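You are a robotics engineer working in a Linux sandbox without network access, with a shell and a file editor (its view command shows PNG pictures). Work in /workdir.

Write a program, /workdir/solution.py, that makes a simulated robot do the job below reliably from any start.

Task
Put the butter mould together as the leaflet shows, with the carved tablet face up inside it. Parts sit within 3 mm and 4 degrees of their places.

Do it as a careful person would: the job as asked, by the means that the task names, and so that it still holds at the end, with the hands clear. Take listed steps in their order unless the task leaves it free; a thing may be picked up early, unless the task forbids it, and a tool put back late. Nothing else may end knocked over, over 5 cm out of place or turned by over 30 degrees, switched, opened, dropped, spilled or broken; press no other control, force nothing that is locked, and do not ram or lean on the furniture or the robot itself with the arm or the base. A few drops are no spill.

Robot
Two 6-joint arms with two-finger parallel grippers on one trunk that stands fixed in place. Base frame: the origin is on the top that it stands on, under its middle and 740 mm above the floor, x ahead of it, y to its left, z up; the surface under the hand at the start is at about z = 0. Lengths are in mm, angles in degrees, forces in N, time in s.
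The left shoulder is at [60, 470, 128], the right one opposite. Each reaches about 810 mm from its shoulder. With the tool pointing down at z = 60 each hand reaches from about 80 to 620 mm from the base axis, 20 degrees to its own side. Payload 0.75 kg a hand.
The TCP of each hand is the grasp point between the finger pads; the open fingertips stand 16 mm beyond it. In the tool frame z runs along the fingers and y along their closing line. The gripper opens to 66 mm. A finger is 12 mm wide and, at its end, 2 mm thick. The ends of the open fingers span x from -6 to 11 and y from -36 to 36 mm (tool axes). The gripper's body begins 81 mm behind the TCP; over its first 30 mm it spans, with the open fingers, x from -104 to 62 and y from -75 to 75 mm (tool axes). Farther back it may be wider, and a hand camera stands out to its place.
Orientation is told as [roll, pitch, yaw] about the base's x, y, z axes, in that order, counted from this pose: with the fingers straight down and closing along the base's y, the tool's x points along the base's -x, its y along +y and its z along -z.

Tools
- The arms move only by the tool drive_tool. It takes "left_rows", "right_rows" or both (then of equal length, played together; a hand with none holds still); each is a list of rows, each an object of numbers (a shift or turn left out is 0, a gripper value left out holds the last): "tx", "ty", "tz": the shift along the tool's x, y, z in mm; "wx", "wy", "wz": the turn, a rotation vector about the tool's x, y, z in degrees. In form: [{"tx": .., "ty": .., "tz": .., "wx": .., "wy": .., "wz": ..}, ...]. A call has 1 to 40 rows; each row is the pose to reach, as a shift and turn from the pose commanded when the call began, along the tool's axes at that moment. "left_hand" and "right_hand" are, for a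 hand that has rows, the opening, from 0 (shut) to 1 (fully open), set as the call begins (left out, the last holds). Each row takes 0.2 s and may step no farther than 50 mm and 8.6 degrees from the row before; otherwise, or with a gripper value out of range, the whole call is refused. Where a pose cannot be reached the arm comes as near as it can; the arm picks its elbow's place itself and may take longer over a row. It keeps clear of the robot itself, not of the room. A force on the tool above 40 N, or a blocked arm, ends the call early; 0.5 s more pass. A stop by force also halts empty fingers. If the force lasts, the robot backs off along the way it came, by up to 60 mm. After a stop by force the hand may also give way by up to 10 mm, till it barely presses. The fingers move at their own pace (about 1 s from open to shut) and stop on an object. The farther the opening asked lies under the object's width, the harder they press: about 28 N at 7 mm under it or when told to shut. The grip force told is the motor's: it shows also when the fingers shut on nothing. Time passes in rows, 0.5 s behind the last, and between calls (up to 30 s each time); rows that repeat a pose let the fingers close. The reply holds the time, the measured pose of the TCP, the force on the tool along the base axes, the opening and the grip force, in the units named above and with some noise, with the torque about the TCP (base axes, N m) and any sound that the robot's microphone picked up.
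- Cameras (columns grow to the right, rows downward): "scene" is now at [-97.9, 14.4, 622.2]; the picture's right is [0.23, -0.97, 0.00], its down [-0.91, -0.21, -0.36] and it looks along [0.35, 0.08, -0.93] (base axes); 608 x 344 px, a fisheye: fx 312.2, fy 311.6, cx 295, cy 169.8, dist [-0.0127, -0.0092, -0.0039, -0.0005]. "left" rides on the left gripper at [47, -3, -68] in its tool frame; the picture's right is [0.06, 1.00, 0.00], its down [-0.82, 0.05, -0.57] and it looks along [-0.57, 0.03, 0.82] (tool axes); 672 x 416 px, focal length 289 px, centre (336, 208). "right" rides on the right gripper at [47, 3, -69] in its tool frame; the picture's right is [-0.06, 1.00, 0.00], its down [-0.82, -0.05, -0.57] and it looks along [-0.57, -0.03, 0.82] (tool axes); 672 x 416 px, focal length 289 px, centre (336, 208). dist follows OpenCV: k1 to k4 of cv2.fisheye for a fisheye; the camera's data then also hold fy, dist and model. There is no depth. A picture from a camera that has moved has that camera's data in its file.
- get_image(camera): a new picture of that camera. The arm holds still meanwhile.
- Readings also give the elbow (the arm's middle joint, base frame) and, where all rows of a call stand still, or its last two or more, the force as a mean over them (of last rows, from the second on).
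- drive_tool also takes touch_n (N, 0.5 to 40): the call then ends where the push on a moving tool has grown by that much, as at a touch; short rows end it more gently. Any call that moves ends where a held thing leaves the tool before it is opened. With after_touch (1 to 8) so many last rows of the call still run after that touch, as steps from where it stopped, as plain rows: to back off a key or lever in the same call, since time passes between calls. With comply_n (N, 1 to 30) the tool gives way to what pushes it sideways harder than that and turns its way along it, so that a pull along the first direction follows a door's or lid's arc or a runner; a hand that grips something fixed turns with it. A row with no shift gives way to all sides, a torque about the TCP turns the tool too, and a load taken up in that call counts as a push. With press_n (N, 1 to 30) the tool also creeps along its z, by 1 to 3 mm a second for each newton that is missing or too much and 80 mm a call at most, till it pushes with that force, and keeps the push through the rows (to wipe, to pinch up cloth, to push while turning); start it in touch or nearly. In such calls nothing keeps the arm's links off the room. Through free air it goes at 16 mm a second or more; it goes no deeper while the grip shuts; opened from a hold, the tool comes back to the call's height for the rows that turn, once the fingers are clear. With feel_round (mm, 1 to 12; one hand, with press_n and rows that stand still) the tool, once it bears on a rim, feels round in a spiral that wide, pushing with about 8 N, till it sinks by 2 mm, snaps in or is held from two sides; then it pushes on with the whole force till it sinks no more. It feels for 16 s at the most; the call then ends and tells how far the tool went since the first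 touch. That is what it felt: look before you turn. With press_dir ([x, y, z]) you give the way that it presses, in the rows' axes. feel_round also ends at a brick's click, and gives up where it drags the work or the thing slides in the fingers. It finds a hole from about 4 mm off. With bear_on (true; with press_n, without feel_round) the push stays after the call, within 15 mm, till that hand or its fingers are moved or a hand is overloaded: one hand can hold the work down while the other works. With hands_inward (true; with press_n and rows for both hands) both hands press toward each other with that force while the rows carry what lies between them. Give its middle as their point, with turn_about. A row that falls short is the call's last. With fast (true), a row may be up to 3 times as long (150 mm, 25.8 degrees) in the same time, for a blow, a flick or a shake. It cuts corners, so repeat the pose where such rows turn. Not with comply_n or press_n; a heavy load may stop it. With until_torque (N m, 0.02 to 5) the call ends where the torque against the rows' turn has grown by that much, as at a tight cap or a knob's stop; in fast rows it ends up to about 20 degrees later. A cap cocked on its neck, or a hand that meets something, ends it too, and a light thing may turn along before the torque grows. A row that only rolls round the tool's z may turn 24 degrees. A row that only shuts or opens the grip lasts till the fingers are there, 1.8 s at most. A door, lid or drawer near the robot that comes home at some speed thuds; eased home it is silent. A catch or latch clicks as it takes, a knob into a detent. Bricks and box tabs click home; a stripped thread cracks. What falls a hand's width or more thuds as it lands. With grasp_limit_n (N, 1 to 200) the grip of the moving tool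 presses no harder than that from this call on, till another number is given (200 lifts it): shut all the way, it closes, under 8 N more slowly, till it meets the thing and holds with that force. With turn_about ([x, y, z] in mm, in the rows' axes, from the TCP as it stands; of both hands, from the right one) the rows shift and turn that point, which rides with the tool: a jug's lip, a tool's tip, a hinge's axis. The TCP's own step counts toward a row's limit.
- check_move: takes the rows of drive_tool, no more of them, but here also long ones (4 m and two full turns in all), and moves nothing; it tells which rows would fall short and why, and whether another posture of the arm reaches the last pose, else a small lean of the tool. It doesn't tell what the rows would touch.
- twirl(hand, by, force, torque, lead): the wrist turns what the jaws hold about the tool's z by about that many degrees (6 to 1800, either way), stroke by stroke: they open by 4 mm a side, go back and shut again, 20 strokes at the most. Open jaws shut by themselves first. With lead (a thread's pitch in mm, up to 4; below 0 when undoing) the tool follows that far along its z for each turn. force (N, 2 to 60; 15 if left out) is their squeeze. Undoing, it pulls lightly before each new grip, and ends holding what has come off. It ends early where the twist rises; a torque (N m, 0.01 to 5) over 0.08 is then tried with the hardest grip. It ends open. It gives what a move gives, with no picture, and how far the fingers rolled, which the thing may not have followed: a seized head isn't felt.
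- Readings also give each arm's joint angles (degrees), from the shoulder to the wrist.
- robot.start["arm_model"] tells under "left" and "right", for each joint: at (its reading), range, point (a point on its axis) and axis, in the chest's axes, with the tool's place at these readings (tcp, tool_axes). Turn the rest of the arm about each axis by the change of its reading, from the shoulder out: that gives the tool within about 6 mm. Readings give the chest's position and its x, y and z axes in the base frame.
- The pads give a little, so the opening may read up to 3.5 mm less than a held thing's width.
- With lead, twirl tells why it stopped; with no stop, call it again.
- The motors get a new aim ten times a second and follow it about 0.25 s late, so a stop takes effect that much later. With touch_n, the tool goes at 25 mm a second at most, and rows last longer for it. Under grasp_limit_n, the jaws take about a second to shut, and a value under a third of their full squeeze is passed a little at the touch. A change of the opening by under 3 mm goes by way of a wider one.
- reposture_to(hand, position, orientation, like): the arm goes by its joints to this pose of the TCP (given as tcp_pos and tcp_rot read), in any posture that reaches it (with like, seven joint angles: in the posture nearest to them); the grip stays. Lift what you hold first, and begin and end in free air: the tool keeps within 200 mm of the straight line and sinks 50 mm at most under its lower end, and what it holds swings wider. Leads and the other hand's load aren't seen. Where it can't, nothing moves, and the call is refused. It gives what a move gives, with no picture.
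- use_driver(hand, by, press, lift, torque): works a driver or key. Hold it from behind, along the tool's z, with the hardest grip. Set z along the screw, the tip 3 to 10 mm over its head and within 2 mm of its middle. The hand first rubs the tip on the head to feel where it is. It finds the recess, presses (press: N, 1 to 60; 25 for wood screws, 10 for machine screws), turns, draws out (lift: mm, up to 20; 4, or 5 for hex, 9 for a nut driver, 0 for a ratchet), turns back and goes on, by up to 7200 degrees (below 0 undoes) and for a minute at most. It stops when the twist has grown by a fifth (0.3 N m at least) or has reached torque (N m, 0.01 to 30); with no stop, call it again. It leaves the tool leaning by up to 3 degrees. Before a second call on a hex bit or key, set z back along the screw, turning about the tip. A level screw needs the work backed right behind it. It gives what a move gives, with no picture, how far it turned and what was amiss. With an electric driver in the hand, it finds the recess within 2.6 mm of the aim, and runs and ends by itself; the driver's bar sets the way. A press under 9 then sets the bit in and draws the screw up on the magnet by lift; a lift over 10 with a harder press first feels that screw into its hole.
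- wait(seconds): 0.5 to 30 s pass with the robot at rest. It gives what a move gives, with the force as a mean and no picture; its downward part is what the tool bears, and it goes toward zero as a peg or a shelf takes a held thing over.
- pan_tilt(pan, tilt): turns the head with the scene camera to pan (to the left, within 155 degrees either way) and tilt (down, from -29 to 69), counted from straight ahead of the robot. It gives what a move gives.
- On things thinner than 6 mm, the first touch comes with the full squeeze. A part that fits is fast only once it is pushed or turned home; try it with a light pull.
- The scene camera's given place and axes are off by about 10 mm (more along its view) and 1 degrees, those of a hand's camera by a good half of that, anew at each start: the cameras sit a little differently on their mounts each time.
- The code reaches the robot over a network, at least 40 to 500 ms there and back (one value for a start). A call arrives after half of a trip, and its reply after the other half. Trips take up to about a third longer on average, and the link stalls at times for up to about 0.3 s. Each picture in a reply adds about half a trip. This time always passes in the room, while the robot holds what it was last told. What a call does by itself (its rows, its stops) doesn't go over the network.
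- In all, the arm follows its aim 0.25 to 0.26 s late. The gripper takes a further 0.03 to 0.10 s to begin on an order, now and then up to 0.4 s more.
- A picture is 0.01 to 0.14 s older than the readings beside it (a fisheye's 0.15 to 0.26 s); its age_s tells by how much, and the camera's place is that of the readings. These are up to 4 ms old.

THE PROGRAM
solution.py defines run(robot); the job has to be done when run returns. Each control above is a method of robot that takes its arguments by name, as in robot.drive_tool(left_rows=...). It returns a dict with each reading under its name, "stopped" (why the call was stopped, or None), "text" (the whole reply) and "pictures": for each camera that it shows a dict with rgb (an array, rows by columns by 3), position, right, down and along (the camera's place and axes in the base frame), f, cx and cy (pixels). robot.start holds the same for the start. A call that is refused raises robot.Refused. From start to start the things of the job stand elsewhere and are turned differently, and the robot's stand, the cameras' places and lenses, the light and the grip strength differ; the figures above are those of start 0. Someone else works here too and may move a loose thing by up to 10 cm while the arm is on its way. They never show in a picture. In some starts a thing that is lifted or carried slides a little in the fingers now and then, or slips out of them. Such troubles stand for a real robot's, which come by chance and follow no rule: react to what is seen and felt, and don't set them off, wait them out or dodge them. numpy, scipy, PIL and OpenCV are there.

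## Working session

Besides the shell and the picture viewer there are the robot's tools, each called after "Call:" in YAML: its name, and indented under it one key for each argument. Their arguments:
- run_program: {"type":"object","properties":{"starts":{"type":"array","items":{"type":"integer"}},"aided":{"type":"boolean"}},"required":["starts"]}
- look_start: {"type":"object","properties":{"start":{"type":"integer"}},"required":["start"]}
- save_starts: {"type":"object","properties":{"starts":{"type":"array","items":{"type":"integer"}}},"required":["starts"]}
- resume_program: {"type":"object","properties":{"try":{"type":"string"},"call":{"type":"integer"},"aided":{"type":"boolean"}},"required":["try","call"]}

Start 0 reads:
clock: 0.0
left_tcp_pos: [334.6, 483.1, 328.6]
left_tcp_rot: [0.0, 0.5, 0.1]
left_ft_force: [0.2, -0.5, -0.6]
left_moment: [-0.01, 0.01, 0.0]
left_gripper_width: 66.0
left_grasp_force: 0.0
left_joint angles: [-2.7, -12.7, 0.0, 84.3, 0.0, 108.9, -2.7]
left_elbow: [51.0, 472.4, 435.1]
right_tcp_pos: [290.0, 5.6, 217.6]
right_tcp_rot: [-0.7, 0.4, 0.1]
right_ft_force: [0.9, 0.3, 1.4]
right_moment: [0.01, 0.03, -0.04]
right_gripper_width: 66.2
right_grasp_force: 0.1
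right_joint angles: [64.2, 46.6, 0.0, 18.4, 0.1, 115.8, 64.1]
right_elbow: [172.9, -240.4, 294.4]
chest position: [0.1, 0.1, 128.1]
chest axes: [[1.0, 0.0004, 0.0], [-0.0004, 1.0, 0.0], [0.0, 0.0, 1.0]]
head pan, tilt: [13.1, 68.8]
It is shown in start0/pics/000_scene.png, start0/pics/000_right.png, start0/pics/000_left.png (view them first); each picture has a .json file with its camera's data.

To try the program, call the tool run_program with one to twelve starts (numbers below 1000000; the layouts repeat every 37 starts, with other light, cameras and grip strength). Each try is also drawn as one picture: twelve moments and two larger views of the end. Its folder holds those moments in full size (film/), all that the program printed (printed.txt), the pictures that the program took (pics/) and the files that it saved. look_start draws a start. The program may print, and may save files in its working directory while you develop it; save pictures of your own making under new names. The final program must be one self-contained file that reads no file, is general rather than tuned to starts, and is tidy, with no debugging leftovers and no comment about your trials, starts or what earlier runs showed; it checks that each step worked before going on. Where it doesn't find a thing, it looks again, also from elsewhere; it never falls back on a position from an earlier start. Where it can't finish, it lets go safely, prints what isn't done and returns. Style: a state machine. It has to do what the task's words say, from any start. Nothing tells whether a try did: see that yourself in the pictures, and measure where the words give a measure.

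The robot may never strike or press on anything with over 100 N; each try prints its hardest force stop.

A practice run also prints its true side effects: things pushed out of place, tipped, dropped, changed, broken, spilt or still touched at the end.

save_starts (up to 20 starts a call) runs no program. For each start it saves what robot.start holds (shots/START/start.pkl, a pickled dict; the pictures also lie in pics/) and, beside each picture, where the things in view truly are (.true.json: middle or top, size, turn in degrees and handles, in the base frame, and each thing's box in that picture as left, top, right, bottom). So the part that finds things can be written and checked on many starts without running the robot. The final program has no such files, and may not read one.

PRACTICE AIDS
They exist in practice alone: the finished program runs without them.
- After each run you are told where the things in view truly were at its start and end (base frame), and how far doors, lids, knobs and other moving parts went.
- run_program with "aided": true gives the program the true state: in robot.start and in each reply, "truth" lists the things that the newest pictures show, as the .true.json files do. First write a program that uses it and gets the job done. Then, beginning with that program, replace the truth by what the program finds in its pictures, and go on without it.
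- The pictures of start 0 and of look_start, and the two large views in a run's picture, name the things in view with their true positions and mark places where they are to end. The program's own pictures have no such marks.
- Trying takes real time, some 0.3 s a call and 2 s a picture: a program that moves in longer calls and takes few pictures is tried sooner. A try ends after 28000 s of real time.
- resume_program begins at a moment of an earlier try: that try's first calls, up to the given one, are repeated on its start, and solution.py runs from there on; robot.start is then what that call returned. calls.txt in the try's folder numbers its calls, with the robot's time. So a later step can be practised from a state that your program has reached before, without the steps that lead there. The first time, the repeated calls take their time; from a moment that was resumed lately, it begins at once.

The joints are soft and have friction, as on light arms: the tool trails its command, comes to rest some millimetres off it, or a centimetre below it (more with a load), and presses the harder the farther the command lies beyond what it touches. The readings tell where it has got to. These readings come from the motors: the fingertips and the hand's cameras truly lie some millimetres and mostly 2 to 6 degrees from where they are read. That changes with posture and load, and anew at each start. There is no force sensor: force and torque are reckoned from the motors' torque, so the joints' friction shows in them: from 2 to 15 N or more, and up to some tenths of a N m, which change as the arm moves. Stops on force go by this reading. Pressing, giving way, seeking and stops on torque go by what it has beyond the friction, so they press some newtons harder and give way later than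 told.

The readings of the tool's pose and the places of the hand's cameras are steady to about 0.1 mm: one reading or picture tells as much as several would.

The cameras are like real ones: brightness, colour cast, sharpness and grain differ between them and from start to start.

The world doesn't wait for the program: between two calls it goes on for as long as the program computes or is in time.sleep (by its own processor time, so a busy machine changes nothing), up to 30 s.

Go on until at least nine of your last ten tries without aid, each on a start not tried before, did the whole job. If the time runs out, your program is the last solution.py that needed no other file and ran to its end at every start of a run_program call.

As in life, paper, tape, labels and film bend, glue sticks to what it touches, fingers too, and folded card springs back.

```bash
cd /workdir; ls -laR . | head -60; cat start0/pics/*.json
```

```text
.:
total 16
drwxr-xr-x  4 agent agent 4096 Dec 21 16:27 .
drwxr-xr-x 22 root  root  4096 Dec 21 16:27 ..
drwxr-xr-x  2 agent agent 4096 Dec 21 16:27 pics
drwxr-xr-x  3 agent agent 4096 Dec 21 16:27 start0

./pics:
total 8
drwxr-xr-x 2 agent agent 4096 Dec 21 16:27 .
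drwxr-xr-x 4 agent agent 4096 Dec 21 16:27 ..

./start0:
total 12
drwxr-xr-x 3 agent agent 4096 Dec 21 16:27 .
drwxr-xr-x 4 agent agent 4096 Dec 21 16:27 ..
drwxr-xr-x 2 agent agent 4096 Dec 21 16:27 pics

./start0/pics:
total 984
drwxr-xr-x 2 agent agent   4096 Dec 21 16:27 .
drwxr-xr-x 3 agent agent   4096 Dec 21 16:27 ..
-rw-r--r-- 1 agent agent    195 Jan  1  1970 000_left.json
-rw-r--r-- 1 agent agent 325196 Jan  1  1970 000_left.png
-rw-r--r-- 1 agent agent    193 Jan  1  1970 000_right.json
-rw-r--r-- 1 agent agent 359648 Jan  1  1970 000_right.png
-rw-r--r-- 1 agent agent    268 Jan  1  1970 000_scene.json
-rw-r--r-- 1 agent agent 297082 Jan  1  1970 000_scene.png
{"position": [288.3, 481.3, 398.1], "right": [-0.0618, 0.9981, 0.0003], "down": [0.8229, 0.0508, 0.5659], "along": [0.5648, 0.0353, -0.8245], "f": 288.9, "cx": 336.0, "cy": 208.0, "age_s": 0.131}{"position": [243.8, 8.3, 286.4], "right": [0.0573, 0.9983, -0.0123], "down": [0.822, -0.0402, 0.568], "along": [0.5666, -0.0426, -0.8229], "f": 288.9, "cx": 336.0, "cy": 208.0, "age_s": 0.108}{"position": [-97.9, 14.4, 622.2], "right": [0.2264, -0.974, 0.0], "down": [-0.9078, -0.211, -0.3624], "along": [0.353, 0.082, -0.932], "f": 312.2, "cx": 295.0, "cy": 169.8, "fy": 311.6, "dist": [-0.0127, -0.0092, -0.0039, -0.0005], "model": "fisheye", "age_s": 0.232}
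```

View /workdir/start0/pics/000_scene.png

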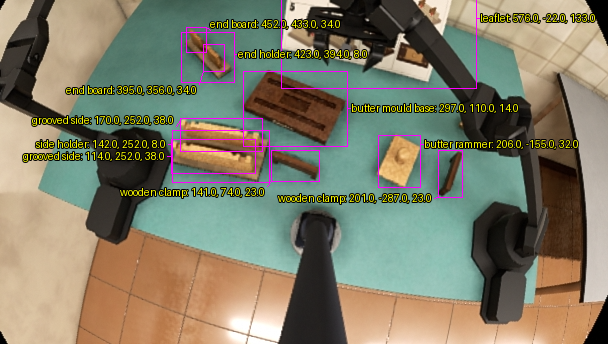

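View /workdir/start0/pics/000_right.png

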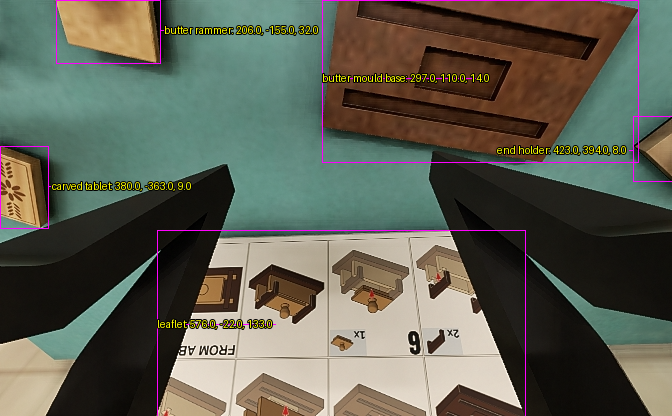

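View /workdir/start0/pics/000_left.png

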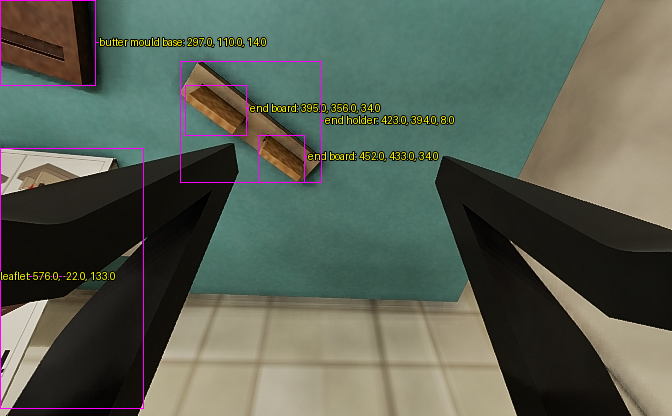

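Call:
save_starts:
  starts: [0,1,2,3,4,5,6,7,8,9,10,11,12,13,14,15,16,17,18,19]

```text
shots/0: start.pkl, pics/000_scene.true.json, pics/000_right.true.json, pics/000_left.true.json
shots/1: start.pkl, pics/000_scene.true.json, pics/000_right.true.json, pics/000_left.true.json
shots/2: start.pkl, pics/000_scene.true.json, pics/000_right.true.json, pics/000_left.true.json
shots/3: start.pkl, pics/000_scene.true.json, pics/000_right.true.json, pics/000_left.true.json
shots/4: start.pkl, pics/000_scene.true.json, pics/000_right.true.json, pics/000_left.true.json
shots/5: start.pkl, pics/000_scene.true.json, pics/000_right.true.json, pics/000_left.true.json
shots/6: start.pkl, pics/000_scene.true.json, pics/000_right.true.json, pics/000_left.true.json
shots/7: start.pkl, pics/000_scene.true.json, pics/000_right.true.json, pics/000_left.true.json
shots/8: start.pkl, pics/000_scene.true.json, pics/000_right.true.json, pics/000_left.true.json
shots/9: start.pkl, pics/000_scene.true.json, pics/000_right.true.json, pics/000_left.true.json
shots/10: start.pkl, pics/000_scene.true.json, pics/000_right.true.json, pics/000_left.true.json
shots/11: start.pkl, pics/000_scene.true.json, pics/000_right.true.json, pics/000_left.true.json
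shots/12: start.pkl, pics/000_scene.true.json, pics/000_right.true.json, pics/000_left.true.json
shots/13: start.pkl, pics/000_scene.true.json, pics/000_right.true.json, pics/000_left.true.json
shots/14: start.pkl, pics/000_scene.true.json, pics/000_right.true.json, pics/000_left.true.json
shots/15: start.pkl, pics/000_scene.true.json, pics/000_right.true.json, pics/000_left.true.json
shots/16: start.pkl, pics/000_scene.true.json, pics/000_right.true.json, pics/000_left.true.json
shots/17: start.pkl, pics/000_scene.true.json, pics/000_right.true.json, pics/000_left.true.json
shots/18: start.pkl, pics/000_scene.true.json, pics/000_right.true.json, pics/000_left.true.json
shots/19: start.pkl, pics/000_scene.true.json, pics/000_right.true.json, pics/000_left.true.json
```

Call:
look_start:
  start: 1

```text
clock: 0.0
left_tcp_pos: [402.6, 305.0, 221.1]
left_tcp_rot: [0.2, 0.4, -0.1]
left_ft_force: [-0.5, 0.1, 0.3]
left_moment: [-0.01, 0.02, -0.02]
left_gripper_width: 66.0
left_grasp_force: 0.1
left_joint angles: [25.7, 4.3, 0.0, 86.0, 0.1, 90.2, 25.6]
left_elbow: [134.8, 434.8, 425.4]
right_tcp_pos: [396.0, -470.9, 216.5]
right_tcp_rot: [-0.1, 0.5, 0.1]
right_ft_force: [-0.3, 0.4, 0.4]
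right_moment: [0.05, 0.0, -0.03]
right_gripper_width: 66.2
right_grasp_force: 0.1
right_joint angles: [-0.1, -4.0, 0.0, 96.9, -0.1, 87.7, -0.2]
right_elbow: [98.8, -472.1, 431.8]
chest position: [-0.0, 0.1, 127.9]
chest axes: [[1.0, 0.0, 0.0], [0.0, 1.0, 0.0], [0.0, 0.0, 1.0]]
head pan, tilt: [-1.3, 68.8]
pictures: runs/002_start1/pics/000_scene.png, runs/002_start1/pics/000_right.png, runs/002_start1/pics/000_left.png
```

```bash
cd /workdir; cat shots/0/pics/000_scene.true.json; echo; cat shots/0/pics/000_right.true.json; echo; python3 -c "
import pickle
s=pickle.load(open('shots/0/start.pkl','rb'))
for k,v in s.items():
    if k=='pictures':
        for c,p in v.items(): print(c,{a:(b if a!='rgb' else b.shape) for a,b in p.items()})
    else: print(k,v)
"; nproc; free -g; python3 -c "import cv2,scipy,numpy;print(cv2.__version__,scipy.__version__,numpy.__version__)"; pip list 2>/dev/null
```

```text
{"time_s": 0.0, "things": [{"name": "butter mould base", "centre": [297.0, 110.0, 14.0], "size": [216.0, 124.0, 27.0], "yaw": -104.0, "tilt": 0, "foot_top_z": [0.0, 27.0], "box": [243, 71, 347, 146]}, {"name": "carved tablet", "centre": [380.0, -363.0, 9.0], "size": [96.0, 50.0, 18.0], "yaw": 150.0, "tilt": 0, "foot_top_z": [0.0, 18.0]}, {"name": "grooved side", "centre": [114.0, 252.0, 38.0], "size": [184.0, 14.0, 64.0], "yaw": -90.0, "tilt": 0, "foot_top_z": [6.0, 70.0], "box": [171, 139, 255, 173]}, {"name": "end board", "centre": [452.0, 433.0, 34.0], "size": [61.0, 10.0, 56.0], "yaw": -127.0, "tilt": 0, "foot_top_z": [6.0, 62.0], "box": [186, 27, 206, 52]}, {"name": "wooden clamp", "centre": [141.0, 74.0, 23.0], "size": [14.0, 105.0, 46.0], "yaw": 169.0, "tilt": 0, "foot_top_z": [0.0, 46.0], "box": [271, 150, 319, 181]}, {"name": "grooved side", "centre": [170.0, 252.0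, 38.0], "size": [184.0, 14.0, 64.0], "yaw": -90.0, "tilt": 0, "foot_top_z": [6.0, 70.0], "box": [180, 118, 262, 151]}, {"name": "end board", "centre": [395.0, 356.0, 34.0], "size": [61.0, 10.0, 56.0], "yaw": -127.0, "tilt": 0, "foot_top_z": [6.0, 62.0], "box": [203, 44, 224, 71]}, {"name": "wooden clamp", "centre": [201.0, -287.0, 23.0], "size": [14.0, 105.0, 46.0], "yaw": -108.0, "tilt": 0, "foot_top_z": [0.0, 46.0], "box": [438, 150, 462, 197]}, {"name": "butter rammer", "centre": [206.0, -155.0, 32.0], "size": [112.0, 68.0, 64.0], "yaw": 164.0, "tilt": 0, "foot_top_z": [0.0, 64.0], "box": [378, 135, 420, 187]}, {"name": "leaflet", "centre": [576.0, -22.0, 133.0], "size": [420.0, 193.0, 265.0], "yaw": -91.0, "tilt": 0, "foot_top_z": [0.0, 265.0], "box": [281, -55, 476, 88]}, {"name": "end holder", "centre": [423.0, 394.0, 8.0], "size": [190.0, 46.0, 16.0], "yaw": -127.0, "tilt": 0, "foot_top_z": [0.0, 16.0], "box": [181, 32, 234, 82]}, {"name": "side holder", "centre": [142.0, 252.0, 8.0], "size": [210.0, 100.0, 16.0], "yaw": -90.0, "tilt": 0, "foot_top_z": [0.0, 16.0], "box": [172, 130, 269, 182]}]}
{"time_s": 0.0, "things": [{"name": "butter mould base", "centre": [297.0, 110.0, 14.0], "size": [216.0, 124.0, 27.0], "yaw": -104.0, "tilt": 0, "foot_top_z": [0.0, 27.0], "box": [322, 0, 638, 162]}, {"name": "carved tablet", "centre": [380.0, -363.0, 9.0], "size": [96.0, 50.0, 18.0], "yaw": 150.0, "tilt": 0, "foot_top_z": [0.0, 18.0], "box": [0, 146, 48, 228]}, {"name": "grooved side", "centre": [114.0, 252.0, 38.0], "size": [184.0, 14.0, 64.0], "yaw": -90.0, "tilt": 0, "foot_top_z": [6.0, 70.0]}, {"name": "end board", "centre": [452.0, 433.0, 34.0], "size": [61.0, 10.0, 56.0], "yaw": -127.0, "tilt": 0, "foot_top_z": [6.0, 62.0]}, {"name": "wooden clamp", "centre": [141.0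, 74.0, 23.0], "size": [14.0, 105.0, 46.0], "yaw": 169.0, "tilt": 0, "foot_top_z": [0.0, 46.0]}, {"name": "grooved side", "centre": [170.0, 252.0, 38.0], "size": [184.0, 14.0, 64.0], "yaw": -90.0, "tilt": 0, "foot_top_z": [6.0, 70.0]}, {"name": "end board", "centre": [395.0, 356.0, 34.0], "size": [61.0, 10.0, 56.0], "yaw": -127.0, "tilt": 0, "foot_top_z": [6.0, 62.0]}, {"name": "wooden clamp", "centre": [201.0, -287.0, 23.0], "size": [14.0, 105.0, 46.0], "yaw": -108.0, "tilt": 0, "foot_top_z": [0.0, 46.0]}, {"name": "butter rammer", "centre": [206.0, -155.0, 32.0], "size": [112.0, 68.0, 64.0], "yaw": 164.0, "tilt": 0, "foot_top_z": [0.0, 64.0], "box": [56, 0, 160, 63]}, {"name": "leaflet", "centre": [576.0, -22.0, 133.0], "size": [420.0, 193.0, 265.0], "yaw": -91.0, "tilt": 0, "foot_top_z": [0.0, 265.0], "box": [157, 230, 525, 416]}, {"name": "end holder", "centre": [423.0, 394.0, 8.0], "size": [190.0, 46.0, 16.0], "yaw": -127.0, "tilt": 0, "foot_top_z": [0.0, 16.0], "box": [633, 116, 672, 181]}, {"name": "side holder", "centre": [142.0, 252.0, 8.0], "size": [210.0, 100.0, 16.0], "yaw": -90.0, "tilt": 0, "foot_top_z": [0.0, 16.0]}]}
stopped None
text clock: 0.0
left_tcp_pos: [334.6, 483.1, 328.6]
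left_tcp_rot: [0.0, 0.5, 0.1]
left_ft_force: [0.2, -0.5, -0.6]
left_moment: [-0.01, 0.01, 0.0]
left_gripper_width: 66.0
left_grasp_force: 0.0
left_joint angles: [-2.7, -12.7, 0.0, 84.3, 0.0, 108.9, -2.7]
left_elbow: [51.0, 472.4, 435.1]
right_tcp_pos: [290.0, 5.6, 217.6]
right_tcp_rot: [-0.7, 0.4, 0.1]
right_ft_force: [0.9, 0.3, 1.4]
right_moment: [0.01, 0.03, -0.04]
right_gripper_width: 66.2
right_grasp_force: 0.1
right_joint angles: [64.2, 46.6, 0.0, 18.4, 0.1, 115.8, 64.1]
right_elbow: [172.9, -240.4, 294.4]
chest position: [0.1, 0.1, 128.1]
chest axes: [[1.0, 0.0004, 0.0], [-0.0004, 1.0, 0.0], [0.0, 0.0, 1.0]]
head pan, tilt: [13.1, 68.8]
clock 0.0
left_tcp_pos [334.6, 483.1, 328.6]
left_tcp_rot [0.0, 0.5, 0.1]
left_ft_force [0.2, -0.5, -0.6]
left_moment [-0.01, 0.01, 0.0]
left_gripper_width 66.0
left_grasp_force 0.0
left_joint angles [-2.7, -12.7, 0.0, 84.3, 0.0, 108.9, -2.7]
left_elbow [51.0, 472.4, 435.1]
right_tcp_pos [290.0, 5.6, 217.6]
right_tcp_rot [-0.7, 0.4, 0.1]
right_ft_force [0.9, 0.3, 1.4]
right_moment [0.01, 0.03, -0.04]
right_gripper_width 66.2
right_grasp_force 0.1
right_joint angles [64.2, 46.6, 0.0, 18.4, 0.1, 115.8, 64.1]
right_elbow [172.9, -240.4, 294.4]
chest position [0.1, 0.1, 128.1]
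chest axes [[1.0, 0.0004, 0.0], [-0.0004, 1.0, 0.0], [0.0, 0.0, 1.0]]
head pan, tilt [13.1, 68.8]
scene {'position': array([-97.9,  14.4, 622.2]), 'right': array([ 0.2264, -0.974 ,  0.    ]), 'down': array([-0.9078, -0.211 , -0.3624]), 'along': array([ 0.353,  0.082, -0.932]), 'f': 312.2, 'cx': 295.0, 'cy': 169.8, 'fy': 311.6, 'dist': array([-0.0127, -0.0092, -0.0039, -0.0005]), 'model': 'fisheye', 'age_s': 0.232, 'rgb': (344, 608, 3)}
right {'position': array([243.8,   8.3, 286.4]), 'right': array([ 0.0573,  0.9983, -0.0123]), 'down': array([ 0.822 , -0.0402,  0.568 ]), 'along': array([ 0.5666, -0.0426, -0.8229]), 'f': 288.9, 'cx': 336.0, 'cy': 208.0, 'age_s': 0.108, 'rgb': (416, 672, 3)}
left {'position': array([288.3, 481.3, 398.1]), 'right': array([-6.180e-02,  9.981e-01,  3.000e-04]), 'down': array([0.8229, 0.0508, 0.5659]), 'along': array([ 0.5648,  0.0353, -0.8245]), 'f': 288.9, 'cx': 336.0, 'cy': 208.0, 'age_s': 0.131, 'rgb': (416, 672, 3)}
arm_model {'left': {'at': [-2.73, -12.7, 0.0, 84.33, 0.0, 108.92, -2.67], 'range': [[-175.0, 175.0], [-104.0, 70.0], [0.0, 0.0], [2.0, 178.0], [-175.0, 175.0], [-105.0, 126.0], [-175.0, 175.0]], 'point': [[60.0, 470.0, -48.0], [60.0, 470.0, 0.0], [60.0, 470.0, 0.0], [52.2, 469.6, 305.8], [241.8, 478.7, 368.8], [336.6, 483.2, 400.3], [335.6, 483.1, 295.6]], 'axis': [[0.0, 0.0, -1.0], [-0.0476, 0.9989, 0.0], [0.0, 0.0, 0.0], [-0.0476, 0.9989, 0.0], [-0.948, -0.0452, -0.3151], [-0.0476, 0.9989, 0.0], [0.0097, 0.0004, 1.0]], 'slides': [False, False, False, False, False, False, False], 'tcp': [334.7, 483.1, 200.6], 'tool_axes': [[-1.0, -0.0018, 0.0089], [-0.0018, 1.0, -0.0004], [-0.0089, -0.0004, -1.0]]}, 'right': {'at': [64.16, 46.59, 0.0, 18.44, 0.11, 115.78, 64.06], 'range': [[-175.0, 175.0], [-104.0, 70.0], [0.0, 0.0], [2.0, 178.0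], [-175.0, 175.0], [-105.0, 126.0], [-175.0, 175.0]], 'point': [[60.0, -470.0, -48.0], [60.0, -470.0, 0.0], [60.0, -470.0, 0.0], [172.8, -237.0, 162.9], [251.9, -73.8, 247.3], [291.4, 7.8, 289.5], [290.6, 6.5, 184.8]], 'axis': [[0.0, 0.0, 1.0], [-0.9, 0.4359, 0.0], [0.0, 0.0, 0.0], [-0.9, 0.4359, 0.0], [0.3951, 0.8159, 0.4221], [-0.9004, 0.4351, 0.0017], [-0.0077, -0.0121, -0.9999]], 'slides': [False, False, False, False, False, False, False], 'tcp': [289.9, 5.3, 89.8], 'tool_axes': [[-1.0, -0.0017, 0.007], [-0.0017, 0.9999, -0.0121], [-0.0069, -0.0121, -0.9999]]}}
2
               total        used        free      shared  buff/cache   available
Mem:               3           0           3           0           0           3
Swap:              0           0           0
4.12.0 1.16.1 2.3.5
```

```bash
cd /workdir; python3 -c "
from PIL import Image
for b in range(0,20,10):
    W=Image.new('RGB',(608*3,344*4))
    for i in range(10):
        W.paste(Image.open(f'shots/{b+i}/pics/000_scene.png'),((i%3)*608,(i//3)*344))
    W.save(f'pics/m{b}.png')
"
```

```text
(no output)
```

View /workdir/pics/m0.png

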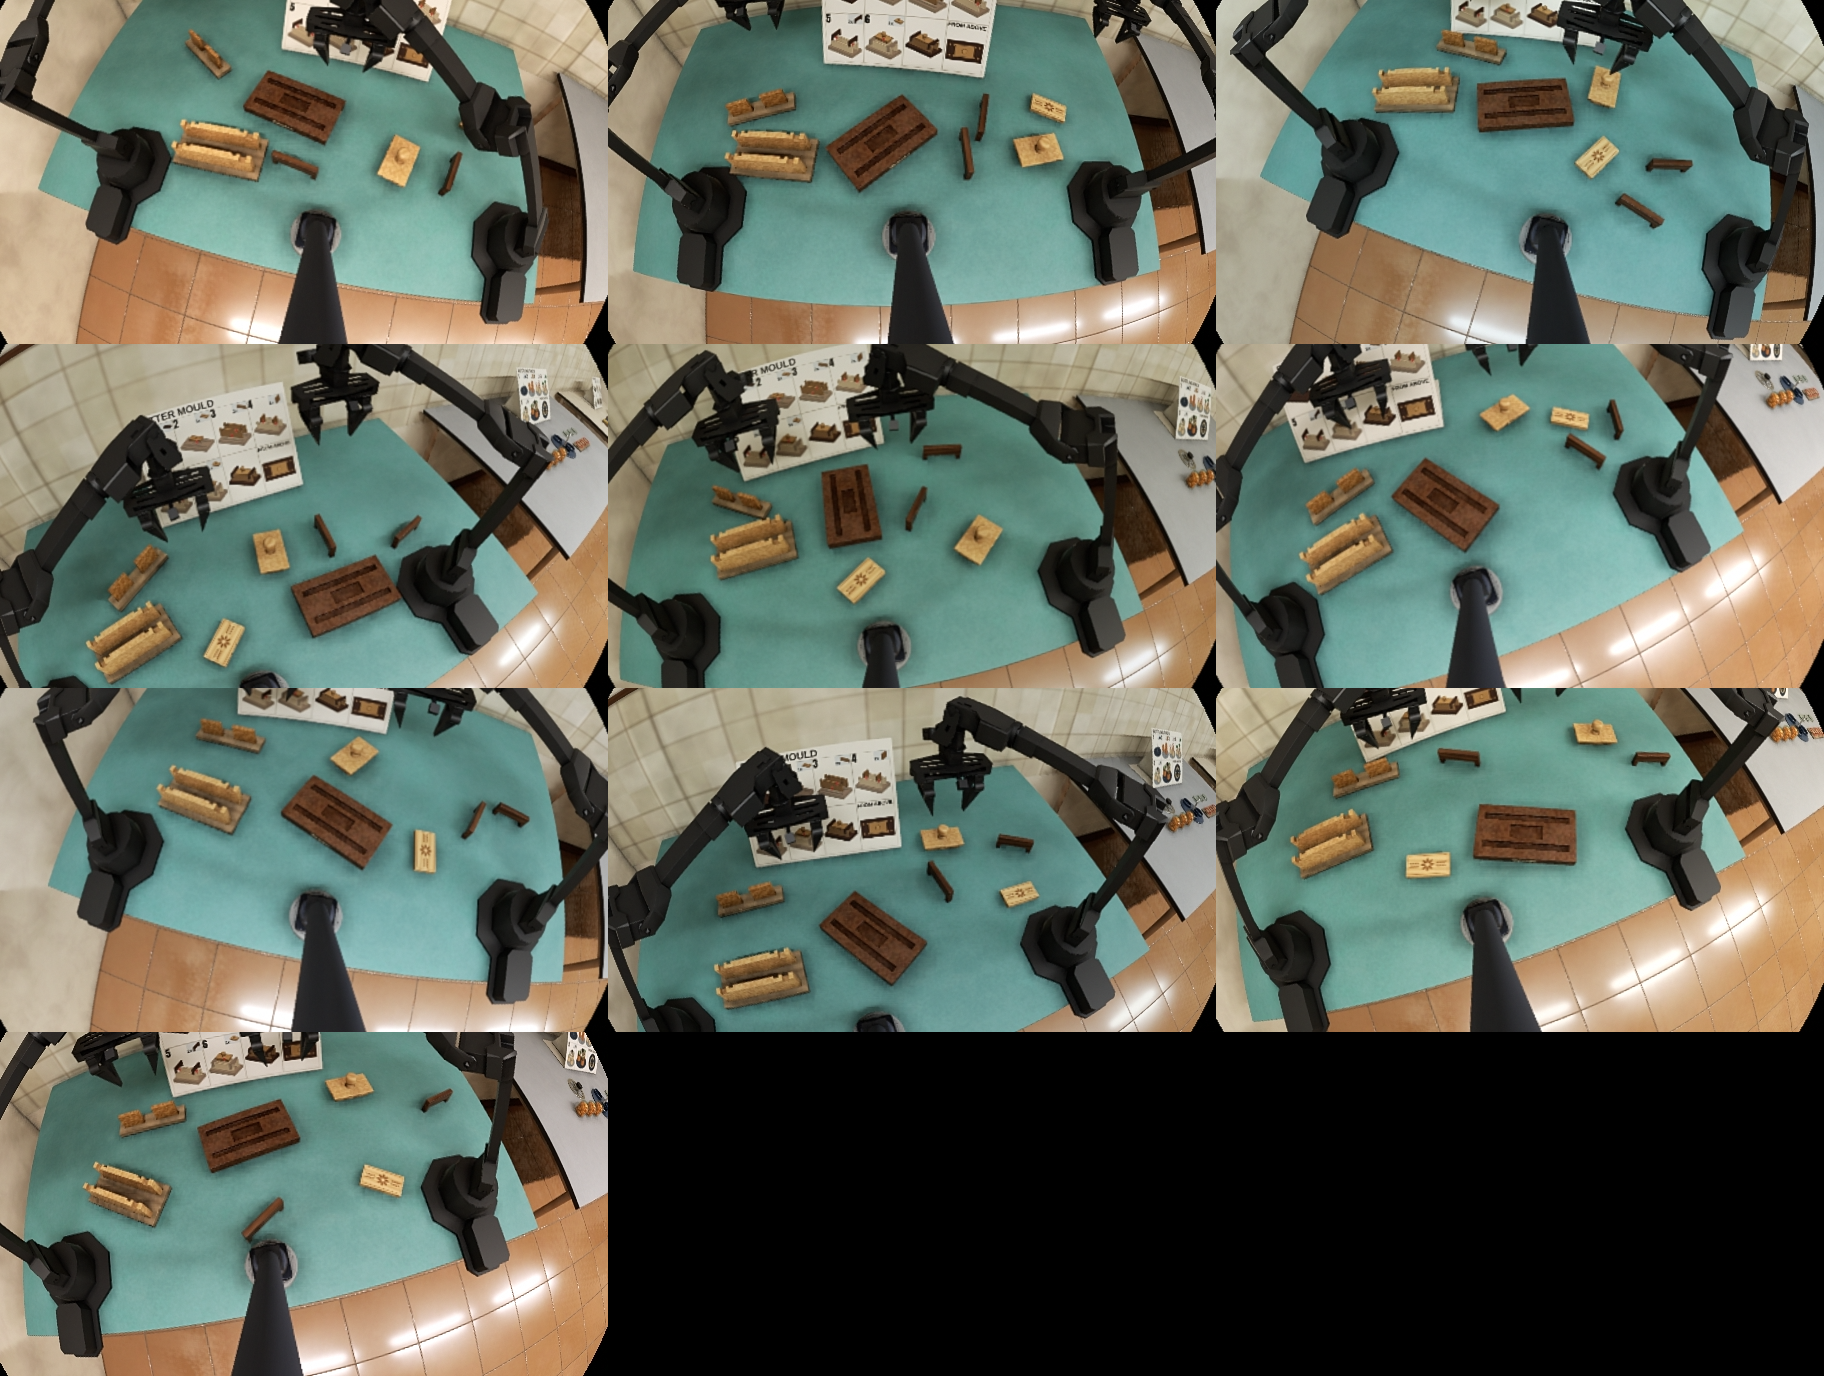

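View /workdir/pics/m10.png

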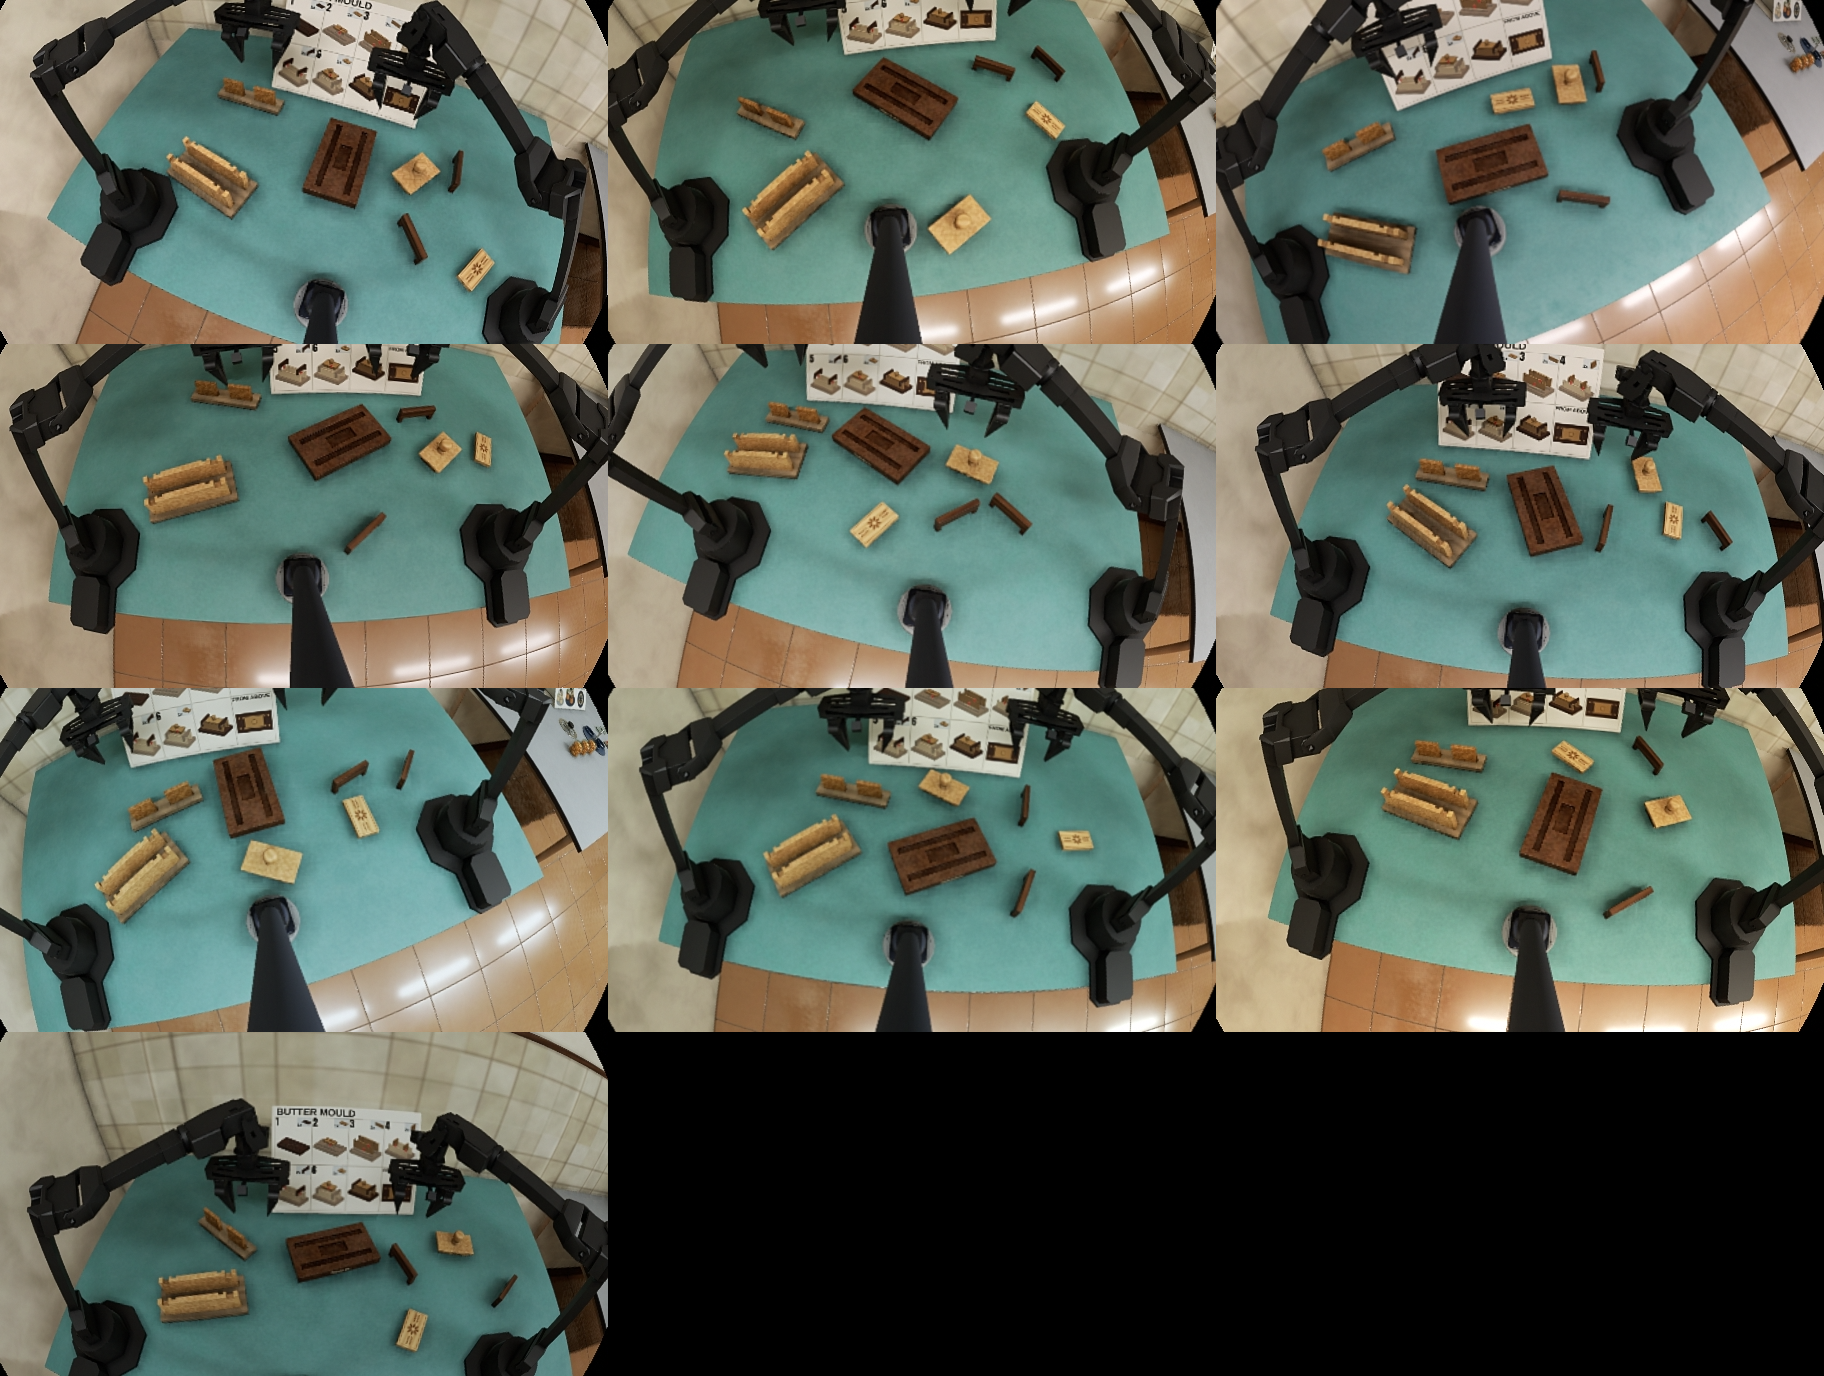

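Call:
save_starts:
  starts: [20,21,22,23,24,25,26,27,28,29,30,31,32,33,34,35,36]

```text
shots/20: start.pkl, pics/000_scene.true.json, pics/000_right.true.json, pics/000_left.true.json
shots/21: start.pkl, pics/000_scene.true.json, pics/000_right.true.json, pics/000_left.true.json
shots/22: start.pkl, pics/000_scene.true.json, pics/000_right.true.json, pics/000_left.true.json
shots/23: start.pkl, pics/000_scene.true.json, pics/000_right.true.json, pics/000_left.true.json
shots/24: start.pkl, pics/000_scene.true.json, pics/000_right.true.json, pics/000_left.true.json
shots/25: start.pkl, pics/000_scene.true.json, pics/000_right.true.json, pics/000_left.true.json
shots/26: start.pkl, pics/000_scene.true.json, pics/000_right.true.json, pics/000_left.true.json
shots/27: start.pkl, pics/000_scene.true.json, pics/000_right.true.json, pics/000_left.true.json
shots/28: start.pkl, pics/000_scene.true.json, pics/000_right.true.json, pics/000_left.true.json
shots/29: start.pkl, pics/000_scene.true.json, pics/000_right.true.json, pics/000_left.true.json
shots/30: start.pkl, pics/000_scene.true.json, pics/000_right.true.json, pics/000_left.true.json
shots/31: start.pkl, pics/000_scene.true.json, pics/000_right.true.json, pics/000_left.true.json
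shots/32: start.pkl, pics/000_scene.true.json, pics/000_right.true.json, pics/000_left.true.json
shots/33: start.pkl, pics/000_scene.true.json, pics/000_right.true.json, pics/000_left.true.json
shots/34: start.pkl, pics/000_scene.true.json, pics/000_right.true.json, pics/000_left.true.json
shots/35: start.pkl, pics/000_scene.true.json, pics/000_right.true.json, pics/000_left.true.json
shots/36: start.pkl, pics/000_scene.true.json, pics/000_right.true.json, pics/000_left.true.json
```

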